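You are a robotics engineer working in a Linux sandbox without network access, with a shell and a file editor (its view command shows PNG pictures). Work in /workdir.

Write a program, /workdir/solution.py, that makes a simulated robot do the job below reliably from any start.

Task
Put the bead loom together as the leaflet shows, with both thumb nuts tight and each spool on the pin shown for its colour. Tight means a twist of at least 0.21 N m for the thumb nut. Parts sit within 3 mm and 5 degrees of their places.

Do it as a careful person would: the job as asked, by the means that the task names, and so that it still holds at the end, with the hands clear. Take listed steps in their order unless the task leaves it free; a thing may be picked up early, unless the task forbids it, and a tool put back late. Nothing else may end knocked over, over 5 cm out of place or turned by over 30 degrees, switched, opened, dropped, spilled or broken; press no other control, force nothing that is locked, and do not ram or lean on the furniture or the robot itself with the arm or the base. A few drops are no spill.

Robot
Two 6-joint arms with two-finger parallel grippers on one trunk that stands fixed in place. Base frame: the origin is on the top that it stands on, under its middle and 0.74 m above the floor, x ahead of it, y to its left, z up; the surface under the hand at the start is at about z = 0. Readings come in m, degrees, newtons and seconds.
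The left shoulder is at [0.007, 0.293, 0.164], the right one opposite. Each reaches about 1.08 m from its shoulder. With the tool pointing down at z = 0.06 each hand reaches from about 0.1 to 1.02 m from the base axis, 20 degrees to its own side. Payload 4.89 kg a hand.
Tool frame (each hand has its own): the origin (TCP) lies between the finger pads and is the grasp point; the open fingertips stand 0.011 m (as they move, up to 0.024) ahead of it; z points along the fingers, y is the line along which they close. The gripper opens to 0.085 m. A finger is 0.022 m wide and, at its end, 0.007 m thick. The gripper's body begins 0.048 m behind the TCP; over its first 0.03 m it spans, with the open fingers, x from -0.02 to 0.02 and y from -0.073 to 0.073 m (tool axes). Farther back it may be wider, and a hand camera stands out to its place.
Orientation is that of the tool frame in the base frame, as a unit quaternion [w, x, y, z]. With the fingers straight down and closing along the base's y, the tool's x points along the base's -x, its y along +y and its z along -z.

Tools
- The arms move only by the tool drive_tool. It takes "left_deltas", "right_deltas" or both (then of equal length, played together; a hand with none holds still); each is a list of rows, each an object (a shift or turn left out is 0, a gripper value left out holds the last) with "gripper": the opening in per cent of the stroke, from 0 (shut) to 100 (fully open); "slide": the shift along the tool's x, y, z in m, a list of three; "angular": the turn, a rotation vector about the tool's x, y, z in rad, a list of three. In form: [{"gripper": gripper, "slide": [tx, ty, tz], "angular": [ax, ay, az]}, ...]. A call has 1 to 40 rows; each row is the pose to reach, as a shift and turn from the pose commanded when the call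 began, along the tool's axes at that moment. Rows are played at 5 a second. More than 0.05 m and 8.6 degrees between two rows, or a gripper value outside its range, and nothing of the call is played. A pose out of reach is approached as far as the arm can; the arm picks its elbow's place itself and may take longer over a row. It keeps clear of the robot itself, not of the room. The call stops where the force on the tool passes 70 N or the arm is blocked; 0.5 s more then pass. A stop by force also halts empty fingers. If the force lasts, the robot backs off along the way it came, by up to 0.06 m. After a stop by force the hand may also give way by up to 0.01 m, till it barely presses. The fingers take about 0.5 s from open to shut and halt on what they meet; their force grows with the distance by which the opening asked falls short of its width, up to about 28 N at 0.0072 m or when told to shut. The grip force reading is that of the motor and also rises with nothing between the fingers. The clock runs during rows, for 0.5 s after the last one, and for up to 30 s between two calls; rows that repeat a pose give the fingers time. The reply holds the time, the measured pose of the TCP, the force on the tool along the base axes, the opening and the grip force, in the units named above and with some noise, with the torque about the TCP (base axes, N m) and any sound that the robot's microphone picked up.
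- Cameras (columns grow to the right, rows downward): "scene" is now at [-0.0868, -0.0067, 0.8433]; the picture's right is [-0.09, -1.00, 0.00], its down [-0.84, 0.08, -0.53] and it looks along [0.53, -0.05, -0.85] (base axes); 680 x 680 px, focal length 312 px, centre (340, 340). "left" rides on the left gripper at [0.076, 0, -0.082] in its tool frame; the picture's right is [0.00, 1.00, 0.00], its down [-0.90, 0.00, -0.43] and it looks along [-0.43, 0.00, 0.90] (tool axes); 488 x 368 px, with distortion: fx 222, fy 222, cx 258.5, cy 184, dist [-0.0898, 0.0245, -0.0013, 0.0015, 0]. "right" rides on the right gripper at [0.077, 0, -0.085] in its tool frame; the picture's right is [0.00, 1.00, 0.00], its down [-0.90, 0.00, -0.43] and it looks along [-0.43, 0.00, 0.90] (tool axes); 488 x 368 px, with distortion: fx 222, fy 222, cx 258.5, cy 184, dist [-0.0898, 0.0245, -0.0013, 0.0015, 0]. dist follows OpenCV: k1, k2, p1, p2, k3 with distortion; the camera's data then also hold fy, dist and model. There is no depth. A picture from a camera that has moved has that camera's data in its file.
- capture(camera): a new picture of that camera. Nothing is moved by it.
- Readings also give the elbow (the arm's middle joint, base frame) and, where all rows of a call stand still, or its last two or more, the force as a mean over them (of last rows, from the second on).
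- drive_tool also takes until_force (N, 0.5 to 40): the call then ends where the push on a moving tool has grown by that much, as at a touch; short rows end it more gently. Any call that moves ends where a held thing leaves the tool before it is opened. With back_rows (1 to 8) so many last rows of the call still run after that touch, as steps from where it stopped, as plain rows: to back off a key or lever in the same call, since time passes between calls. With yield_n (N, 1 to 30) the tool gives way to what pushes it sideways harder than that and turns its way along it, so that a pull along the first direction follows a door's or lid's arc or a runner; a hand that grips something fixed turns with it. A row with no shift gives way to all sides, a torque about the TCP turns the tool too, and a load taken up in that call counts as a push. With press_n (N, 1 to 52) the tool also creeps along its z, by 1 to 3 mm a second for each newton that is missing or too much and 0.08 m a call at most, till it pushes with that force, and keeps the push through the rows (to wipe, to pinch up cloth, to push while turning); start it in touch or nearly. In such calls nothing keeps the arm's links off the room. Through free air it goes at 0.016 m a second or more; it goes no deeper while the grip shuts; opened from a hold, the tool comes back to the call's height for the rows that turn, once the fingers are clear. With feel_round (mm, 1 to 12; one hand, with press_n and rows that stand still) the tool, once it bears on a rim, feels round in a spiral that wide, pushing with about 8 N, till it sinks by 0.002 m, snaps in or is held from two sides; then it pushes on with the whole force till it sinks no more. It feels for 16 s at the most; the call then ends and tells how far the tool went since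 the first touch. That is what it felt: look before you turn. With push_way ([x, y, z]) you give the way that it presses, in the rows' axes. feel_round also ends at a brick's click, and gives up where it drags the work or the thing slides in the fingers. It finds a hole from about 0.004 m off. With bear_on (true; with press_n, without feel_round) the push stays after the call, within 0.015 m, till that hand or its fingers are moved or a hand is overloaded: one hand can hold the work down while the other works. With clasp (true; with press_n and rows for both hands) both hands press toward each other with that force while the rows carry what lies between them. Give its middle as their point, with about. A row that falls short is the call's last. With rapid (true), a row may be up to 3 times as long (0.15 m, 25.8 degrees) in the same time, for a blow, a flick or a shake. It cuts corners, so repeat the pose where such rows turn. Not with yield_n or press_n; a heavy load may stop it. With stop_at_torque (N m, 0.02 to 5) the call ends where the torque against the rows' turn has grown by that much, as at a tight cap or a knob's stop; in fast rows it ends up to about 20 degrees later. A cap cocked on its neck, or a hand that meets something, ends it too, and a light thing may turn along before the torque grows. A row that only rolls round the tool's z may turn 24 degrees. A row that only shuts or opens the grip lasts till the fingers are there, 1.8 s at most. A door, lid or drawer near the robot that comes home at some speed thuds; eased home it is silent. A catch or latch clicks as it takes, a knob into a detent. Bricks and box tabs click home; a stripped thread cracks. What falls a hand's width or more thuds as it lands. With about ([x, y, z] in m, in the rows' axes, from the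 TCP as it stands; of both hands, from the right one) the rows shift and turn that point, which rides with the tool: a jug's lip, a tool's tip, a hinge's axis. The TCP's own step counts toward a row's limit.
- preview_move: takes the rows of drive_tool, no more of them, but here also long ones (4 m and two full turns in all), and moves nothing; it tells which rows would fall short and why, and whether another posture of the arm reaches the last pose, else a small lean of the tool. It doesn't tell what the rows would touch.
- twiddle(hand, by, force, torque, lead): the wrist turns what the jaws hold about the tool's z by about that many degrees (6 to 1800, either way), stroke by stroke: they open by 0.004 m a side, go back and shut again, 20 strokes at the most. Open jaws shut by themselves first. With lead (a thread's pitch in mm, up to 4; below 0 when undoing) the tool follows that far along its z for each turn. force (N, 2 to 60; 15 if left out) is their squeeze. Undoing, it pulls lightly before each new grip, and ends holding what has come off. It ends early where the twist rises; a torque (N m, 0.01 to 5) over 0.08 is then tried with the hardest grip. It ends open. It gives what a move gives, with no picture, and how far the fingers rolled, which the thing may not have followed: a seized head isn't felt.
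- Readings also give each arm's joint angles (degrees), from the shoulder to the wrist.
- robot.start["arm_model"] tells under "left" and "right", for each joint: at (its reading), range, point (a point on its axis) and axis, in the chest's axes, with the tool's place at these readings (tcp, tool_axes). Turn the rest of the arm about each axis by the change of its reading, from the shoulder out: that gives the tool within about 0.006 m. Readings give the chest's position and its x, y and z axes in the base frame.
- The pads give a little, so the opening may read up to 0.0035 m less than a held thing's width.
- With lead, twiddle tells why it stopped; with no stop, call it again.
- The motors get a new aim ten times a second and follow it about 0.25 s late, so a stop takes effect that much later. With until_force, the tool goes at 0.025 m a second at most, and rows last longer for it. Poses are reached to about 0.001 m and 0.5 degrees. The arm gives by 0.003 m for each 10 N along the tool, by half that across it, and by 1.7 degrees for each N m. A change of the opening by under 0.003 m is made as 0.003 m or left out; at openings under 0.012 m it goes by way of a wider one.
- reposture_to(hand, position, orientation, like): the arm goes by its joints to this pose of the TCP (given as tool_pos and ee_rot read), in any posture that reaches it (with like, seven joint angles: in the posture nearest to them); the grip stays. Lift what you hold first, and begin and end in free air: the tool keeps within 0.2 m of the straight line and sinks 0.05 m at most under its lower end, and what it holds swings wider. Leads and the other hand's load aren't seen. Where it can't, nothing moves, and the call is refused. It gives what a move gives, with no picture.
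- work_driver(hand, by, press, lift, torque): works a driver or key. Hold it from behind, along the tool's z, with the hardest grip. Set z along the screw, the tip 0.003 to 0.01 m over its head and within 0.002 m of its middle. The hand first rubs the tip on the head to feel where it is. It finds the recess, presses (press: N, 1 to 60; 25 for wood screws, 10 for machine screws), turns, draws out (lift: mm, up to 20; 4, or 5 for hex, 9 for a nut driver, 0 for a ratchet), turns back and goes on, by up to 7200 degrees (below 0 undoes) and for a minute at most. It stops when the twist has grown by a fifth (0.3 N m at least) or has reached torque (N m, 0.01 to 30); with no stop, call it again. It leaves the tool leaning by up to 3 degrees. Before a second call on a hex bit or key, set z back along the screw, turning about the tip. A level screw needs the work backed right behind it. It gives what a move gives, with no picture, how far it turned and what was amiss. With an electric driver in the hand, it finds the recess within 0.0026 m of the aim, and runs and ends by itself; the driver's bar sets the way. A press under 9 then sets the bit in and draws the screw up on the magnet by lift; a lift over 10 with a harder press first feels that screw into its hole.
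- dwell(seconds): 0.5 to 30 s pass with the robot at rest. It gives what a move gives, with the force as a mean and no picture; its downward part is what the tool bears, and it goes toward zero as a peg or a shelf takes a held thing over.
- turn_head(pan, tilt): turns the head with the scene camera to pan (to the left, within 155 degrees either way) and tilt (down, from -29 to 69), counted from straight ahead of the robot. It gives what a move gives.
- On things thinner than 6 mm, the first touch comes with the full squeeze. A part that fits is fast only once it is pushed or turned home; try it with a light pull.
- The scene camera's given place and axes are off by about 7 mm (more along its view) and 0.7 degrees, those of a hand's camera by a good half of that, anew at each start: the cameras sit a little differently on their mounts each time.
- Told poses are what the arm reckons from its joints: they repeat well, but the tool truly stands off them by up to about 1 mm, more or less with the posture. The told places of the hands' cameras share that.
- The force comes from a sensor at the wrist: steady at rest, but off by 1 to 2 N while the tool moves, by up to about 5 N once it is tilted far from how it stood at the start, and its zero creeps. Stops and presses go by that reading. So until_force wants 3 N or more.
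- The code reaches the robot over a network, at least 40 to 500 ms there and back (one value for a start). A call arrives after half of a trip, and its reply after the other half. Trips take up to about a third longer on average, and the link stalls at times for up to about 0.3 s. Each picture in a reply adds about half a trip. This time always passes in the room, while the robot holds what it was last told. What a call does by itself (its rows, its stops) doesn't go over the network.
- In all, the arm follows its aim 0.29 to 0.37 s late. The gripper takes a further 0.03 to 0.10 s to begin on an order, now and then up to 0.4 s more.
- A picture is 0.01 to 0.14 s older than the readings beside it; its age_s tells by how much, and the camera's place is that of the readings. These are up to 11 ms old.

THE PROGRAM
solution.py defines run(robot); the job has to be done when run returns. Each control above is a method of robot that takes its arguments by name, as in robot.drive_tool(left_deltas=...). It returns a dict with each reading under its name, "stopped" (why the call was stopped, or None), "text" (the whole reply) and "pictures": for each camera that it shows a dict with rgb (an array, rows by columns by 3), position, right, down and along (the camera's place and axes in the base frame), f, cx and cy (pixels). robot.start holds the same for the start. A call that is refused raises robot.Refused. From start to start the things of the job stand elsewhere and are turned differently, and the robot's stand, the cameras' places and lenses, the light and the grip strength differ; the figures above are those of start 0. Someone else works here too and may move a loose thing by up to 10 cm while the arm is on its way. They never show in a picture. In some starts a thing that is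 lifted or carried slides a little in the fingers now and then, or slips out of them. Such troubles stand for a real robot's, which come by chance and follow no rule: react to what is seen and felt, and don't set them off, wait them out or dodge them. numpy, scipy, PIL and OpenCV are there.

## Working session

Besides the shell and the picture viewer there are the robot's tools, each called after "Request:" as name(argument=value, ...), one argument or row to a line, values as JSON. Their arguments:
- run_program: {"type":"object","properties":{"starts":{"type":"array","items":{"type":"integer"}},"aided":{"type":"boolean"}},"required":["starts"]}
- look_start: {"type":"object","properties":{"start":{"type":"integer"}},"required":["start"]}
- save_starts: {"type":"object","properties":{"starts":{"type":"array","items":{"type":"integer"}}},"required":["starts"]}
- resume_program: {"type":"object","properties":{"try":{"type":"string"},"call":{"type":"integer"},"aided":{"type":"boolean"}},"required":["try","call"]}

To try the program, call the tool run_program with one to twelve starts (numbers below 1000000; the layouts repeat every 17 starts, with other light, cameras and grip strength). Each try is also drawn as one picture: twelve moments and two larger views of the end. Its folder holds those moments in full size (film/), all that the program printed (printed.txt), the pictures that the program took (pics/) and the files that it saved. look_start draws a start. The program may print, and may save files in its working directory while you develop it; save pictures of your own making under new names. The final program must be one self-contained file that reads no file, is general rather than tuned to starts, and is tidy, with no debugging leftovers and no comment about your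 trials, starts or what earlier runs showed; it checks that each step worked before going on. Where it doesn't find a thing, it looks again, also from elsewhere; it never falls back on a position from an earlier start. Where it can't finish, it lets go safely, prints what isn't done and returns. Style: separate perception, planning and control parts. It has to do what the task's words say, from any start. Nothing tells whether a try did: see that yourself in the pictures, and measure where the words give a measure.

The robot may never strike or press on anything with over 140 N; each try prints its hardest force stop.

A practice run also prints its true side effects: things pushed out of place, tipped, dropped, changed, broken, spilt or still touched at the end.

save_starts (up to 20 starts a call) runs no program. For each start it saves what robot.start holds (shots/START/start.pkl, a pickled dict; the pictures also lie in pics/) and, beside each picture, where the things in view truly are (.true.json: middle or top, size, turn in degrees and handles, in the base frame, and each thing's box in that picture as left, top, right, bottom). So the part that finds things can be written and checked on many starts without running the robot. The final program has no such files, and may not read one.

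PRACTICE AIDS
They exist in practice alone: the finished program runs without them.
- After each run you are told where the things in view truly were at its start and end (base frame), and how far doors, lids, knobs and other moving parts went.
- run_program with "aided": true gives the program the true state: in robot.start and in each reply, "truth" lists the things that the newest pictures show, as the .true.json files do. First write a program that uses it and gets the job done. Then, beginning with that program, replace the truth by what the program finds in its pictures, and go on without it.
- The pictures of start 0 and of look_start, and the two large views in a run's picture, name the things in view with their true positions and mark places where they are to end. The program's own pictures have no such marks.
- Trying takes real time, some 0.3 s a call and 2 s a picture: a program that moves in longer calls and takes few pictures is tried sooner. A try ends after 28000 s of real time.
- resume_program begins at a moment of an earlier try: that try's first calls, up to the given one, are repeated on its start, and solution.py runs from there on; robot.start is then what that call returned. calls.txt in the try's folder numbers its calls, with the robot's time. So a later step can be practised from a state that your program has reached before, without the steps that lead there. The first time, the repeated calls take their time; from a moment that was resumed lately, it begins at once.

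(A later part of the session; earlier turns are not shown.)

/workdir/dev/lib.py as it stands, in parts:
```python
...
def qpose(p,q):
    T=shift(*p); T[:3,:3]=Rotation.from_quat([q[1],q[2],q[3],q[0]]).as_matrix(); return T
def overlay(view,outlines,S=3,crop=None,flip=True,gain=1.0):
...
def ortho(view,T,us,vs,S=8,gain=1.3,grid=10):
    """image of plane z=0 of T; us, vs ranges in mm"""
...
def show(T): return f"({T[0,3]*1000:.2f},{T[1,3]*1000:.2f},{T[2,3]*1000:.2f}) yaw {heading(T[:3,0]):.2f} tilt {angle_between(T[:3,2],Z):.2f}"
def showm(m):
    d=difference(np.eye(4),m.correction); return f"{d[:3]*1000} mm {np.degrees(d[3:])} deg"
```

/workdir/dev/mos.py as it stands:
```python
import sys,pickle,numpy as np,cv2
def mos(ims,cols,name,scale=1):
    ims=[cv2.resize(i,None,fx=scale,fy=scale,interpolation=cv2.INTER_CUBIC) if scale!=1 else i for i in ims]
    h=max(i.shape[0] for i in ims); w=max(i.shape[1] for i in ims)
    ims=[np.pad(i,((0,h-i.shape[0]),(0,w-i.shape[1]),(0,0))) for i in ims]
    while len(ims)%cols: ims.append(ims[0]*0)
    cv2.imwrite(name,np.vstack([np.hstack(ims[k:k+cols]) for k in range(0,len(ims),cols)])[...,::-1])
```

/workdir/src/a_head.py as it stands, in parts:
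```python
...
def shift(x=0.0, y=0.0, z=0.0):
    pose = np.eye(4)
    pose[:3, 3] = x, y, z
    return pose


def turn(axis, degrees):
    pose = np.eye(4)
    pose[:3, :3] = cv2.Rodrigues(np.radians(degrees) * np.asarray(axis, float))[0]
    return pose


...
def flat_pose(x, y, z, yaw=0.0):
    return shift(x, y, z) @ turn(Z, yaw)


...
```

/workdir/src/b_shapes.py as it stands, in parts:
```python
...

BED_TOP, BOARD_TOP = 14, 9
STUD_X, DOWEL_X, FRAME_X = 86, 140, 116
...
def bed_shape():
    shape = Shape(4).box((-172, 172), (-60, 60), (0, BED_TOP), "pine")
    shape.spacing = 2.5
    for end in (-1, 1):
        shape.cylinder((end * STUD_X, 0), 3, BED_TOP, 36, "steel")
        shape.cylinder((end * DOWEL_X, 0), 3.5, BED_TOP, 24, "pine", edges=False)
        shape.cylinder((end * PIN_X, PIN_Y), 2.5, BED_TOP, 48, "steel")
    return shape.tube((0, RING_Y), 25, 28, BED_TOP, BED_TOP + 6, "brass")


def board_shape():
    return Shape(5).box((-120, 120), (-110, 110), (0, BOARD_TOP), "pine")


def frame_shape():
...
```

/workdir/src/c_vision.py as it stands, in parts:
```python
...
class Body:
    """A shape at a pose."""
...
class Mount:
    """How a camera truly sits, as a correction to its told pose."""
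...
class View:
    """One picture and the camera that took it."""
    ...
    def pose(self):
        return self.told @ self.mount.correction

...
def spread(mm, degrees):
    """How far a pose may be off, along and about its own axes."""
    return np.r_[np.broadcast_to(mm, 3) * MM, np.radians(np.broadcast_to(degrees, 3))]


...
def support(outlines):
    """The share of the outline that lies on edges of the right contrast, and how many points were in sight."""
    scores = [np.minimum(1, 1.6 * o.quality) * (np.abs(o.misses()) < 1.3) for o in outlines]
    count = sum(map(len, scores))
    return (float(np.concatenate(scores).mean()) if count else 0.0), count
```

View /workdir/pics/a.png

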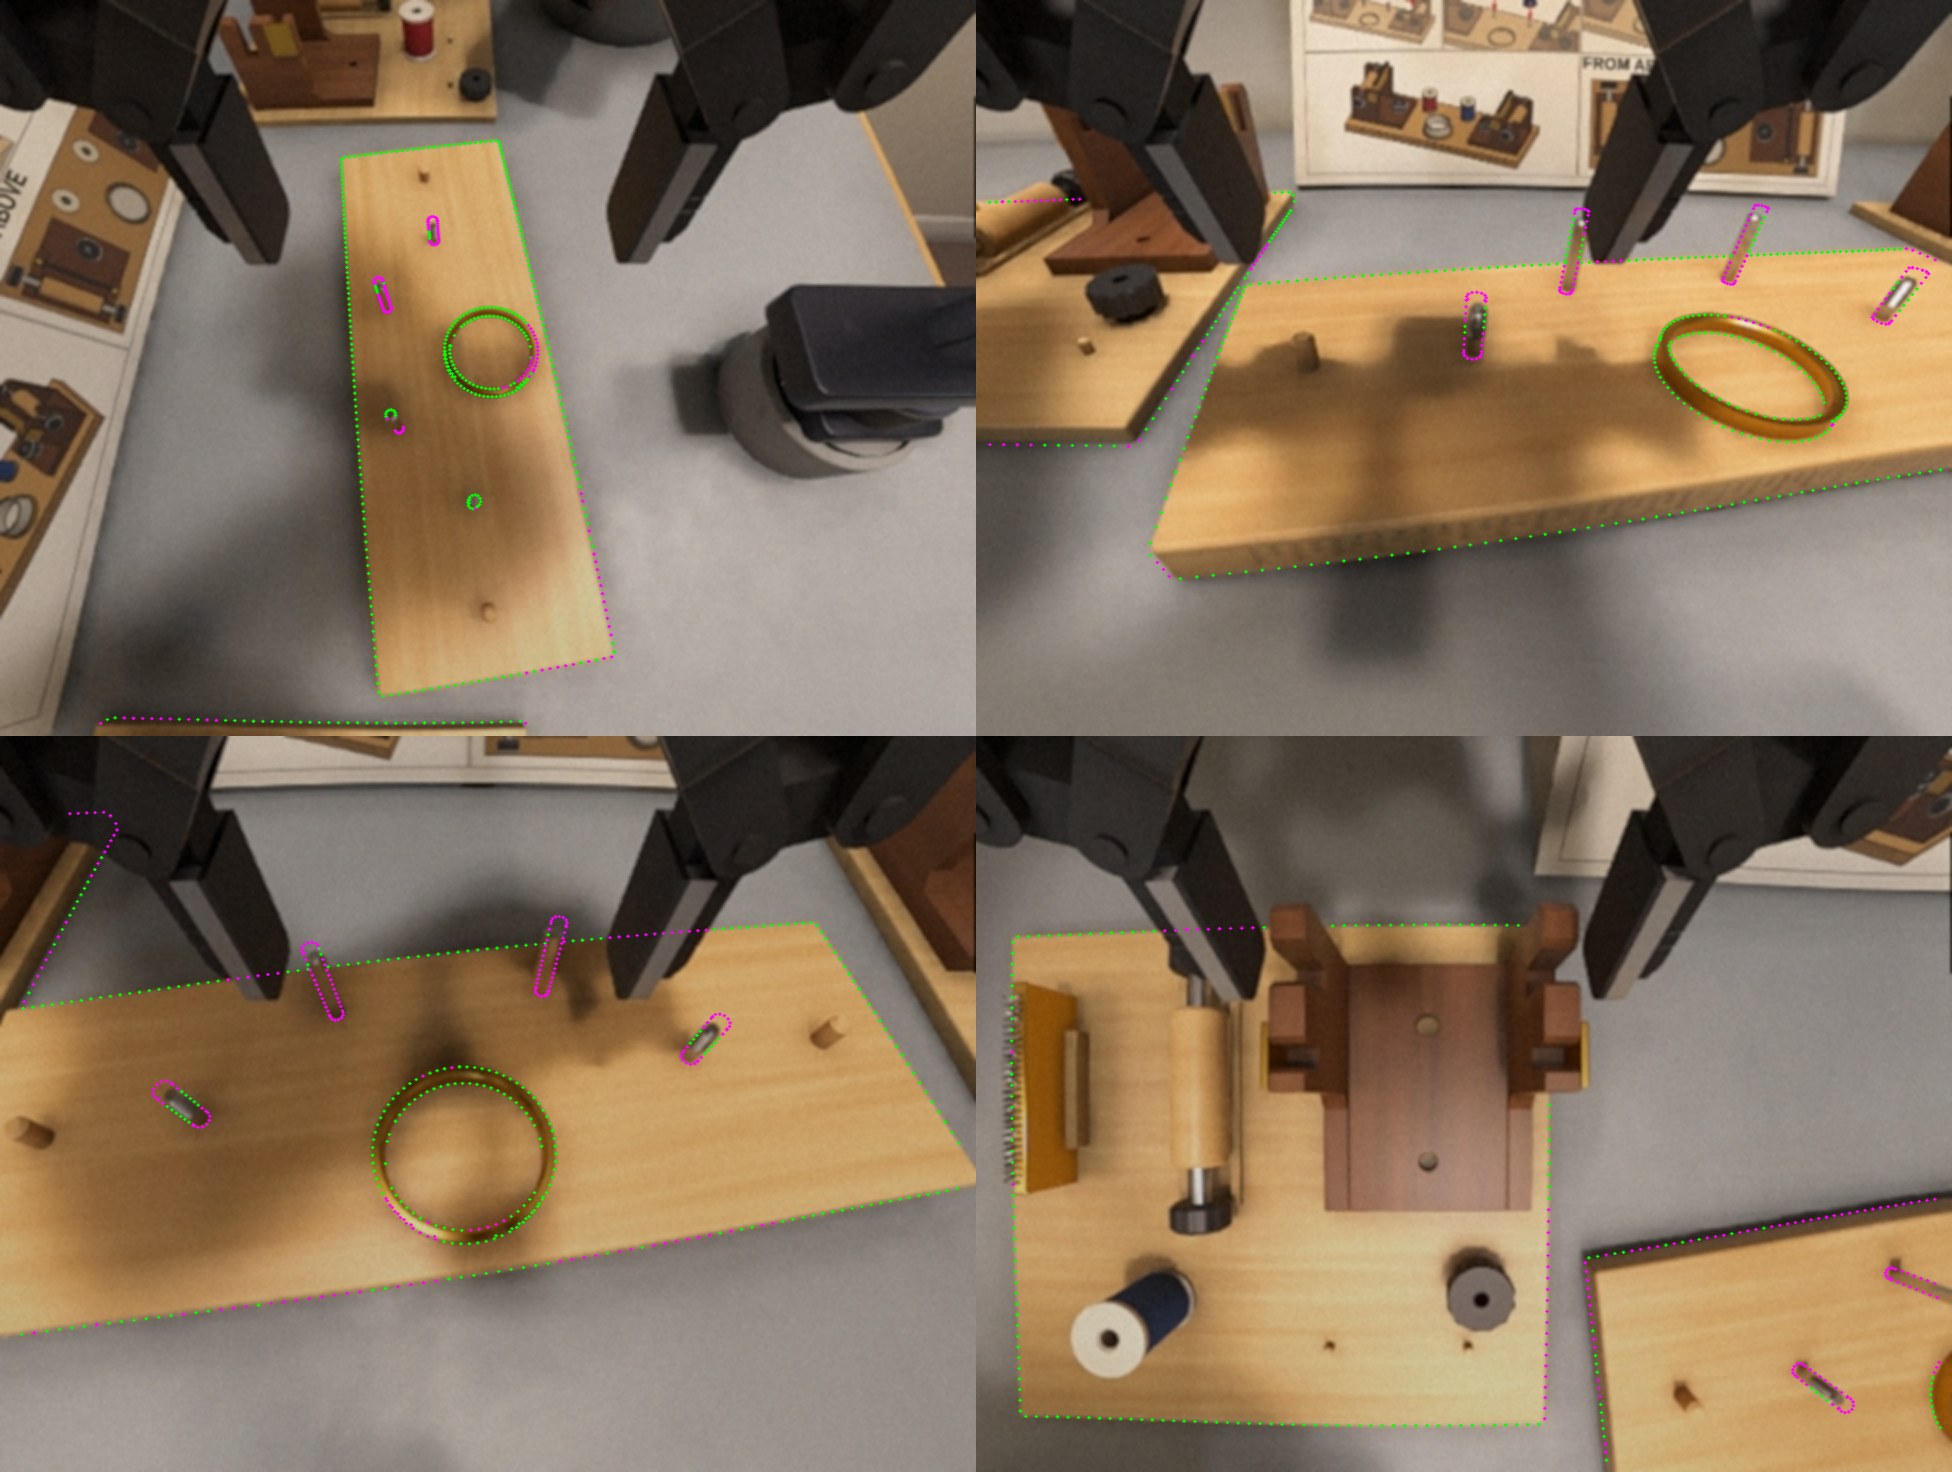

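```bash
cd /workdir; sed -i 's/BED_TOP, BOARD_TOP = 14, 9/BED_TOP, BOARD_TOP = 18, 9/; s/3, BED_TOP, 36, "steel"/3, BED_TOP, 38, "steel"/' src/b_shapes.py; python3 dev/cal1.py; cat > dev/meas1.py <<'EOF'
exec(open('/workdir/dev/lib.py').read())
log=pickle.load(open('runs/003_start1/log.pkl','rb'))
m=Mount(); V=[View(l['pic'],m) for l in log]
m.correction,B,_=pickle.load(open('dev/cal1.pkl','rb'))
side=turn(X,90)
ims=[ortho(V[4],B@side,(-175,-65),(-5,50)),ortho(V[5],B@side,(65,175),(-5,50)),
 ortho(V[5],B@shift(0,.036)@side,(-55,55),(0,55)), ortho(V[6],B@shift(0,0,.024),(-55,55),(-55,5)),
 ortho(V[7],B@shift(0,0,.018),(-175,-65),(-28,28)),ortho(V[8],B@shift(0,0,.018),(65,175),(-28,28))]
mos(ims,2,'pics/a.png')
fr=Body('frame',frame_shape(),flat_pose(.335,.222,.009,0))
o=fit(V[11:20],[(fr,spread((5,5,.5),(.1,.1,2)))]); print(show(fr.pose),support(o))
F=flat_pose(.335,.222,.009,0)
ims=[ortho(V[12],F@shift(0,0,.008)@turn(Z,0),(-55,55),(-48,48),gain=1.6),ortho(V[16],F@shift(0,0,.07),(-55,55),(-48,48),gain=1.8),
 ortho(V[19],F@shift(0,.042)@side,(-55,55),(-5,75),gain=1.8),ortho(V[15],F@shift(0,-.042)@side,(-55,55),(-5,75),gain=1.8)]
mos(ims,2,'pics/b.png')
EOF
python3 dev/meas1.py
```

```text
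1.2624425888061523 (222.90,-26.19,0.30) yaw -82.32 tilt 0.21 (295.50,290.24,0.21) yaw -90.04 tilt 0.06 [-2.4845 -5.3979  4.0066] mm [ 0.222  -0.1619  0.1945] deg (0.6254637241363525, 8377)
[  0.64 613.  ] [  0.78 530.  ] [  0.72 531.  ] [  0.77 533.  ] [  0.67 524.  ] [  0.61 457.  ] [  0.56 501.  ] [  0.68 505.  ] [  0.58 379.  ] [  0.56 596.  ] [  0.67 543.  ] [  0.62 130.  ] [  0.52 301.  ] [  0.48 108.  ] [  0.7 120. ] [  0.75 168.  ] [  0.61 212.  ] [  0.55 181.  ] [  0.51 221.  ] [  0.43 546.  ] [  0.5 434. ] [  0.66 178.  ] [ 0.87 66.  ] (335.99,221.78,10.64) yaw 0.41 tilt 0.19 (0.5848427414894104, 2861)
```

View /workdir/pics/a.png

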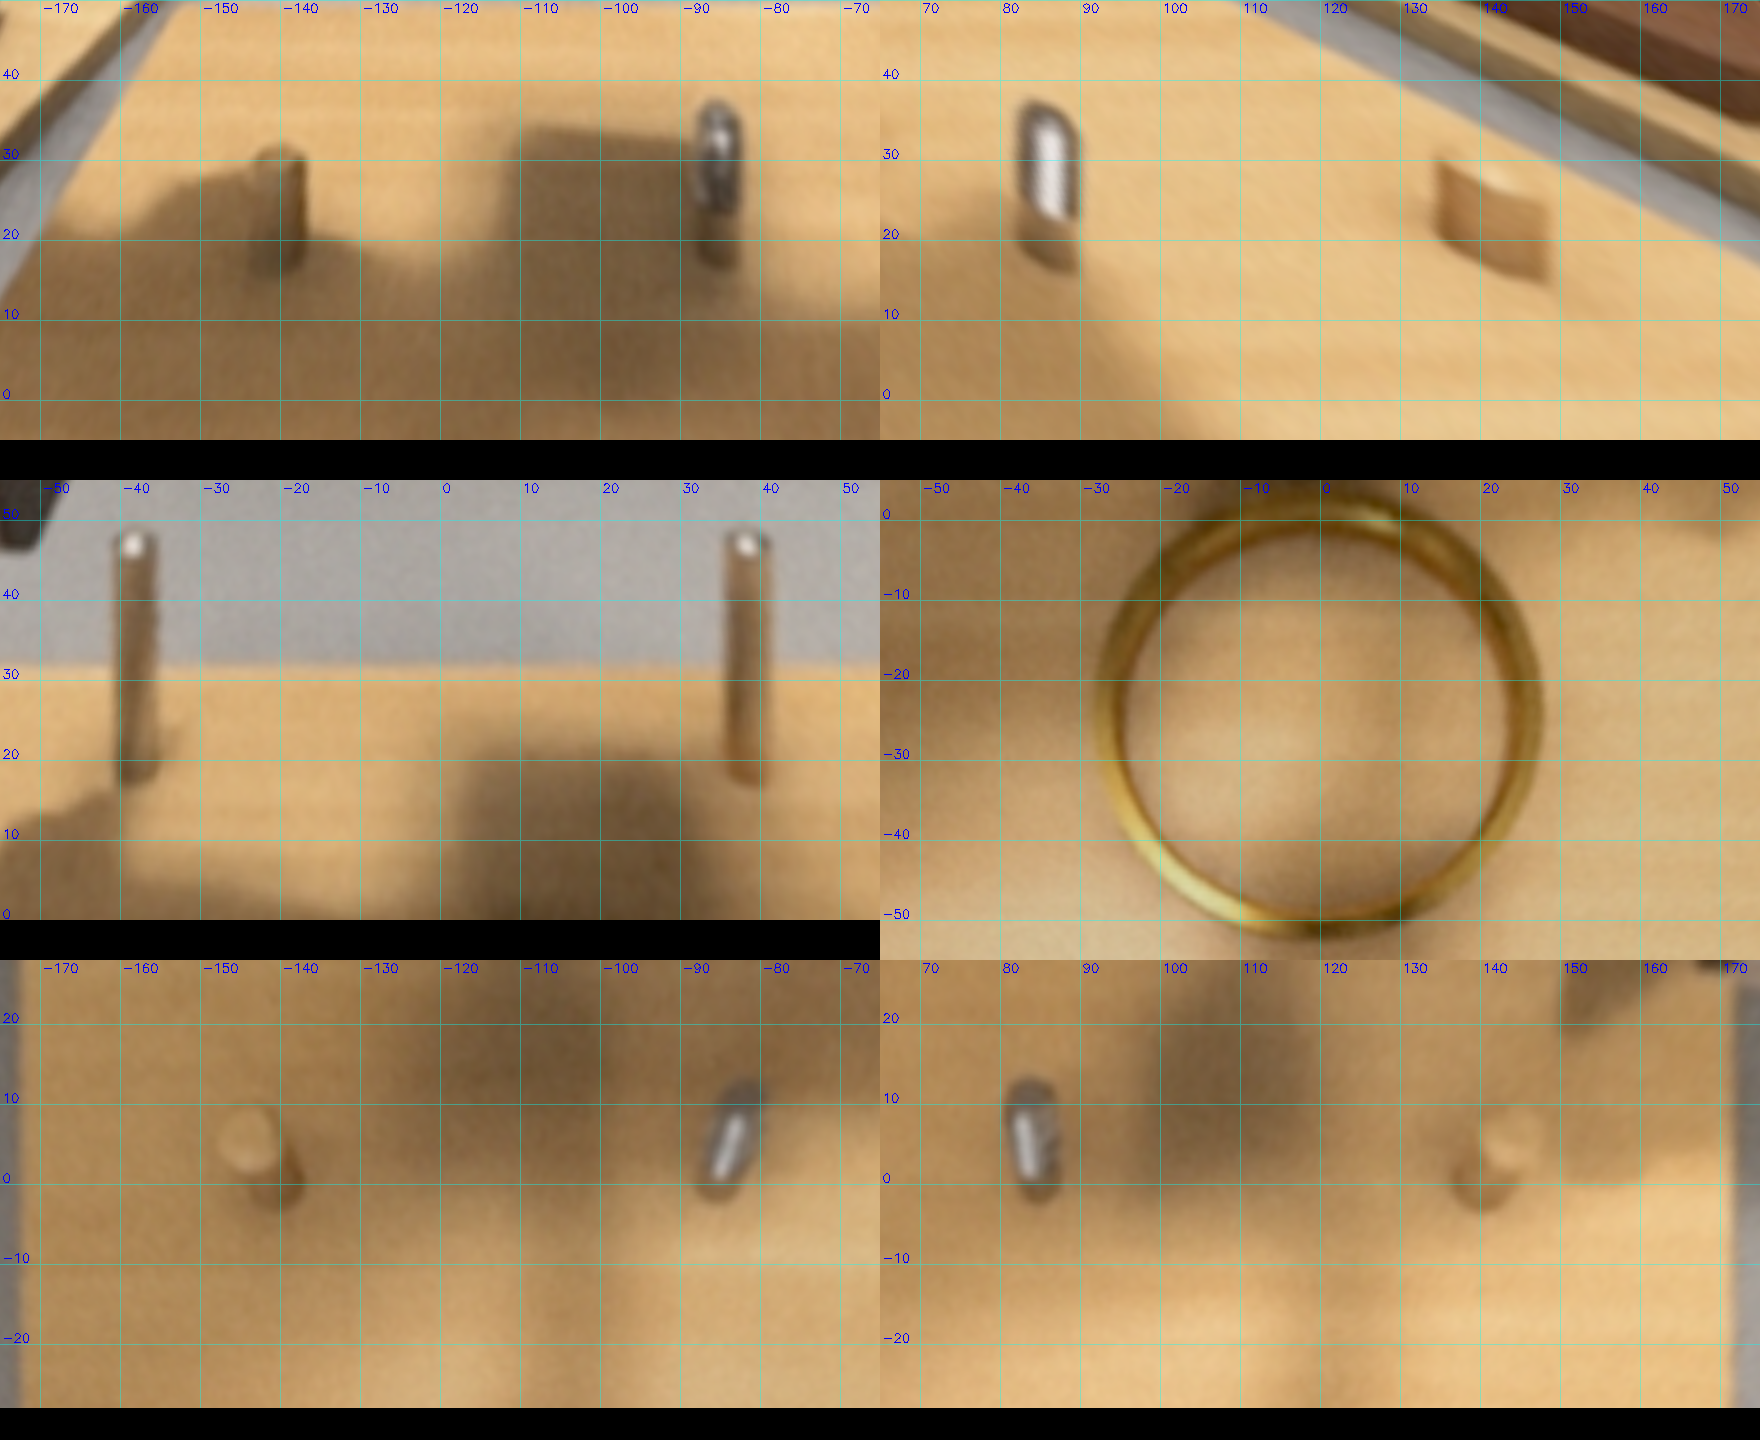

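View /workdir/pics/b.png

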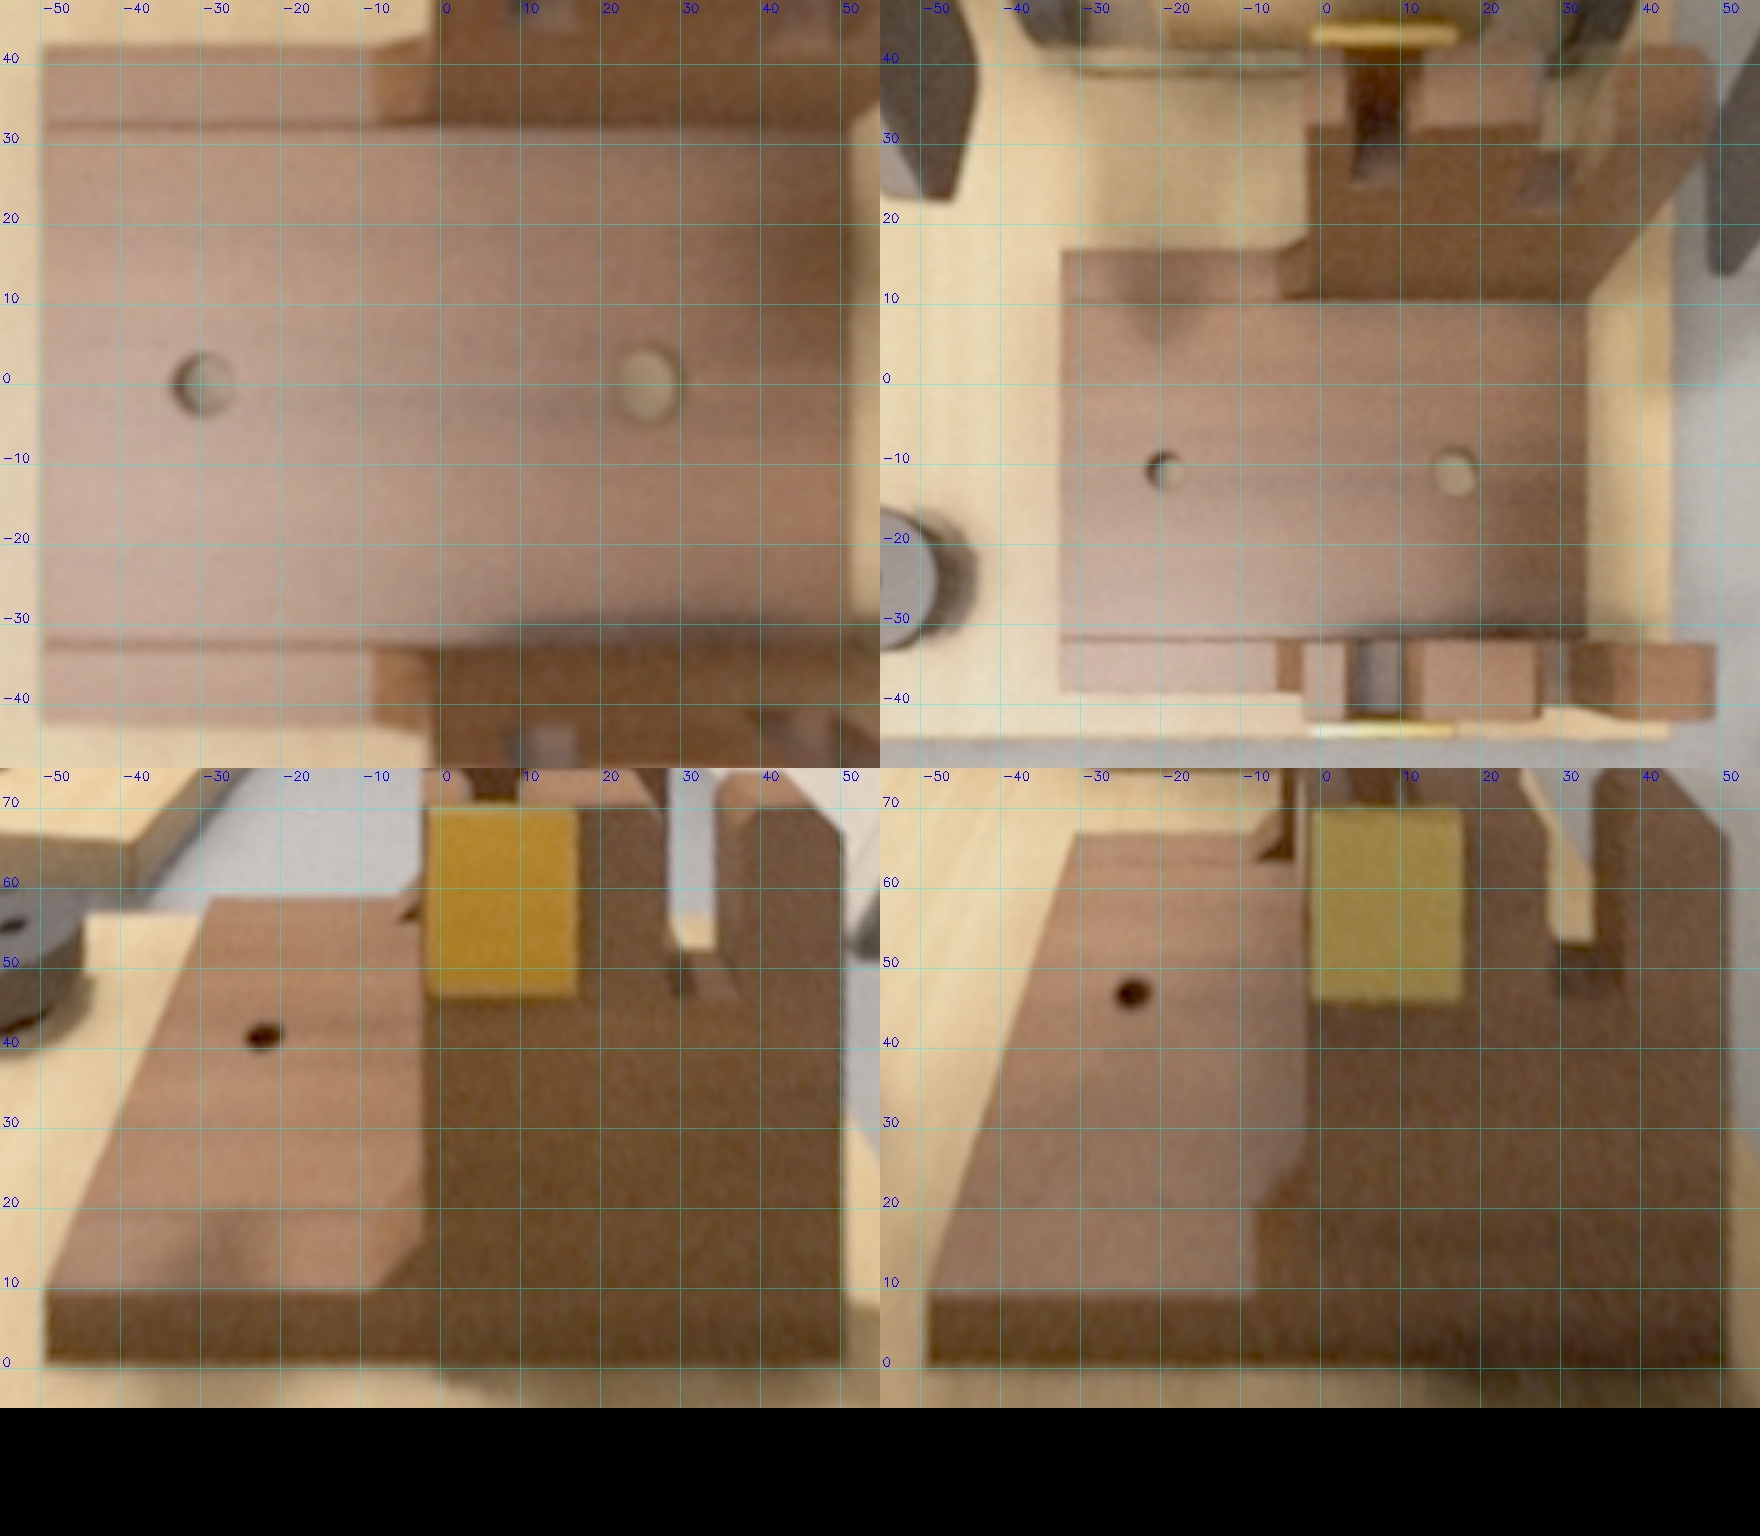

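```bash
cd /workdir; cat > dev/meas2.py <<'EOF'
exec(open('/workdir/dev/lib.py').read())
log=pickle.load(open('runs/003_start1/log.pkl','rb')); log2=pickle.load(open('runs/002_start1/log.pkl','rb'))
m=Mount(); V=[View(l['pic'],m) for l in log]; V2=[View(l['pic'],m) for l in log2]
m.correction,B,_=pickle.load(open('dev/cal1.pkl','rb'))
side=turn(X,90); S=7
mr=Mount(); VR=[View(l['pic'],mr) for l in log[24:29]]
board=Body('board',board_shape(),flat_pose(.295,-.36,0,-90)); fr=Body('frame',frame_shape(),flat_pose(.335,-.292,.009,0)); bed=Body('bed',bed_shape(),B)
W=spread(.05,.02)
o=fit(VR,[(board,W),(fr,W),(bed,W)],[],[mr],reaches=(14,10,6,4,2.5,1.5,1.5)); print(showm(mr),support(o))
pickle.dump(mr.correction,open('dev/cal1r.pkl','wb'))
ims=[ortho(V[19],shift(.335,.314,.009)@side,(-62,62),(-8,45),S,1.6), ortho(V[16],shift(.335,.222+.032,.009)@side,(-12,112-50),(25,78),S,2.0),
 ortho(V[20],shift(.335,.383,.009)@side,(-62,62),(-8,45),S,1.6), ortho(V[22],shift(.335,.38,.035),(-62,62),(-26,27),S,1.6),
 np.hstack([ortho(V[20],shift(.243,.338,.009)@turn(Z,30)@side,(-31,31),(-10,48),S,1.6),ortho(V[19],shift(.251,.201,.009)@turn(Z,20)@side,(-31,31),(-10,48),S,2.2)]),
 np.hstack([ortho(V2[19],shift(.243,.338,.045),(-20,20),(-29,29),S,1.3),ortho(V[11],shift(.251,.201,.025),(-20,20),(-29,29),S,1.8),ortho(V2[17],shift(.251,.201,.009)@side,(-22,22),(-10,48),S,2.2)]),
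 np.hstack([ortho(VR[1],shift(.229,-.422,.029),(-31,31),(-31,31),S,1.3),ortho(VR[2],shift(.229,-.422,.029),(-31,31),(-31,31),S,1.3)]),
 np.hstack([ortho(VR[0],shift(.229,-.422,.029),(-31,31),(-31,31),S,1.3),ortho(VR[4],shift(.229,-.422,.029),(-31,31),(-31,31),S,1.3)])]
mos(ims,2,'pics/a.png')
EOF
python3 dev/meas2.py
```

```text
[0.2182 0.7941 9.8933] mm [-0.0206  0.2589 -0.0993] deg (0.5190959572792053, 2443)
```

View /workdir/pics/a.png

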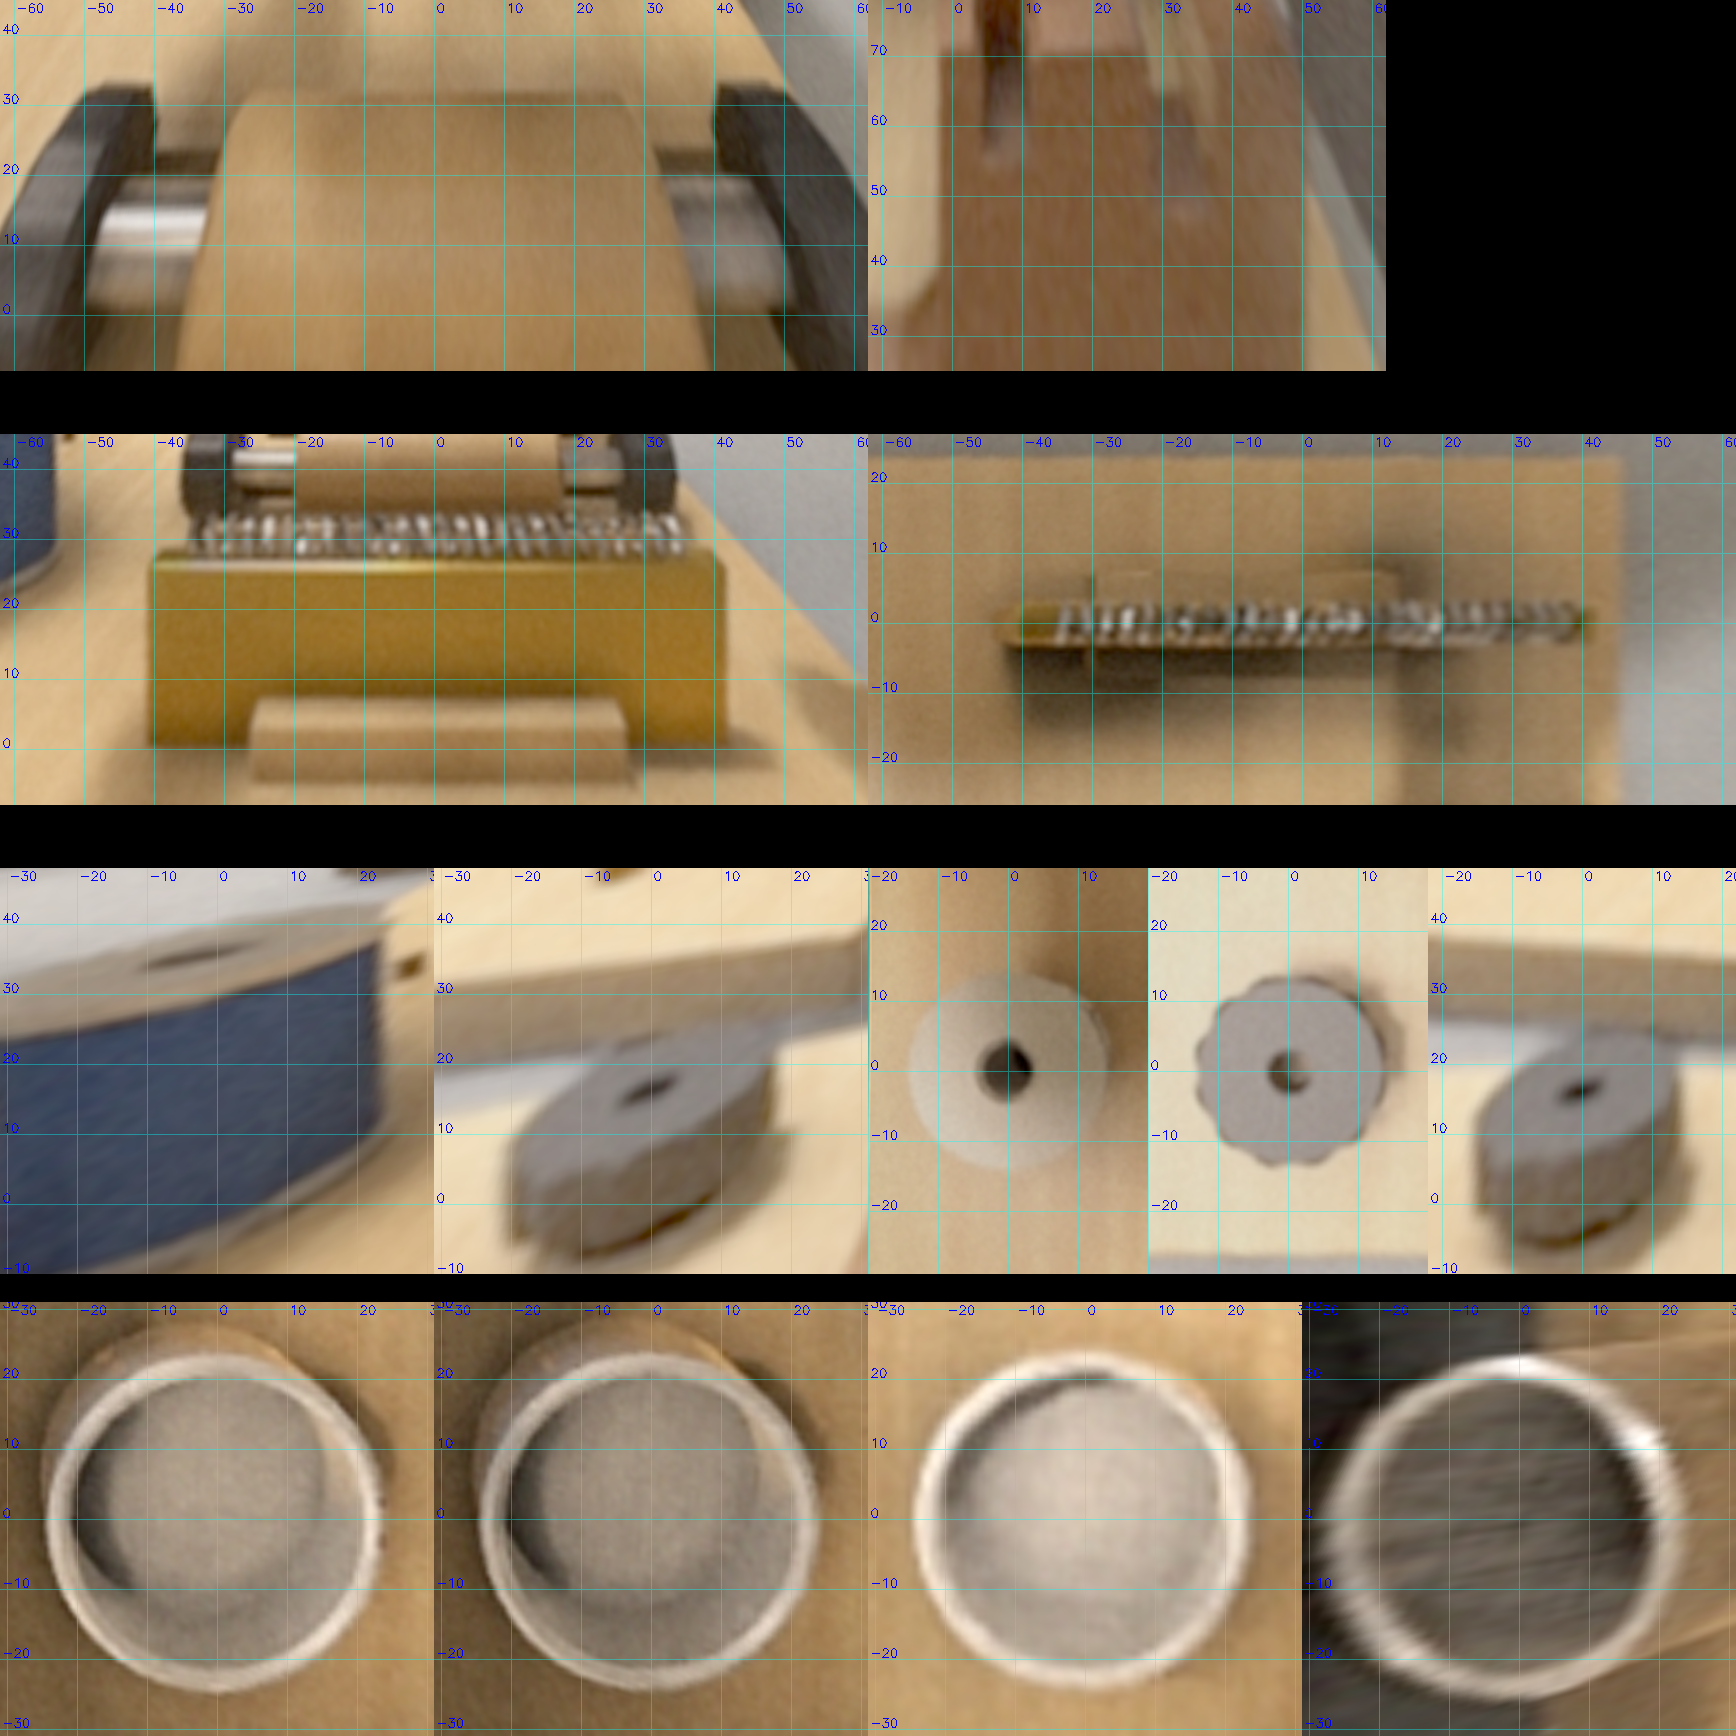

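```bash
cd /workdir
cat > dev/meas3.py <<'EOF'
exec(open('/workdir/dev/lib.py').read())
log=pickle.load(open('runs/003_start1/log.pkl','rb')); log2=pickle.load(open('runs/002_start1/log.pkl','rb'))
m=Mount(); m.correction,B,_=pickle.load(open('dev/cal1.pkl','rb'))
mr=Mount(); mr.correction=pickle.load(open('dev/cal1r.pkl','rb'))
own=[l for l in log if l['tag']=='own']
P=np.eye(4); P[:3,:3]=np.array([Y,-Z,-X]).T   # u = tool y, v = -tool z
ims=[]
for l,mm,x in ((log[0],m,.0135),(own[1],mr,.0135)):
    v=View(l['pic'],mm); T=qpose(l['pos'],l['rot'])
    ims.append(ortho(v,T@shift(x)@P,(-5,85),(-30,80),7,2.5))
v=View(log2[17]['pic'],m)
ims.append(ortho(v,shift(.525,-.035+.21,0)@turn(X,90),(-120,120),(-10,280),2.6,1.5,20))
mos(ims,3,'pics/a.png')
EOF
python3 dev/meas3.py; python3 -c "
import cv2,numpy as np
a=cv2.imread('/workdir/shots/1/pics/000_scene.png')[0:250,60:290]; b=cv2.imread('/workdir/pics/a.png')
a=cv2.resize((255*(a/255)**.55).astype(np.uint8),(int(230*b.shape[0]/250*.7),int(b.shape[0]*.7)),interpolation=cv2.INTER_CUBIC)
a=np.pad(a,((0,b.shape[0]-a.shape[0]),(0,0),(0,0)))
cv2.imwrite('/workdir/pics/a.png',np.hstack([b,a]))"
```

```text
(no output)
```

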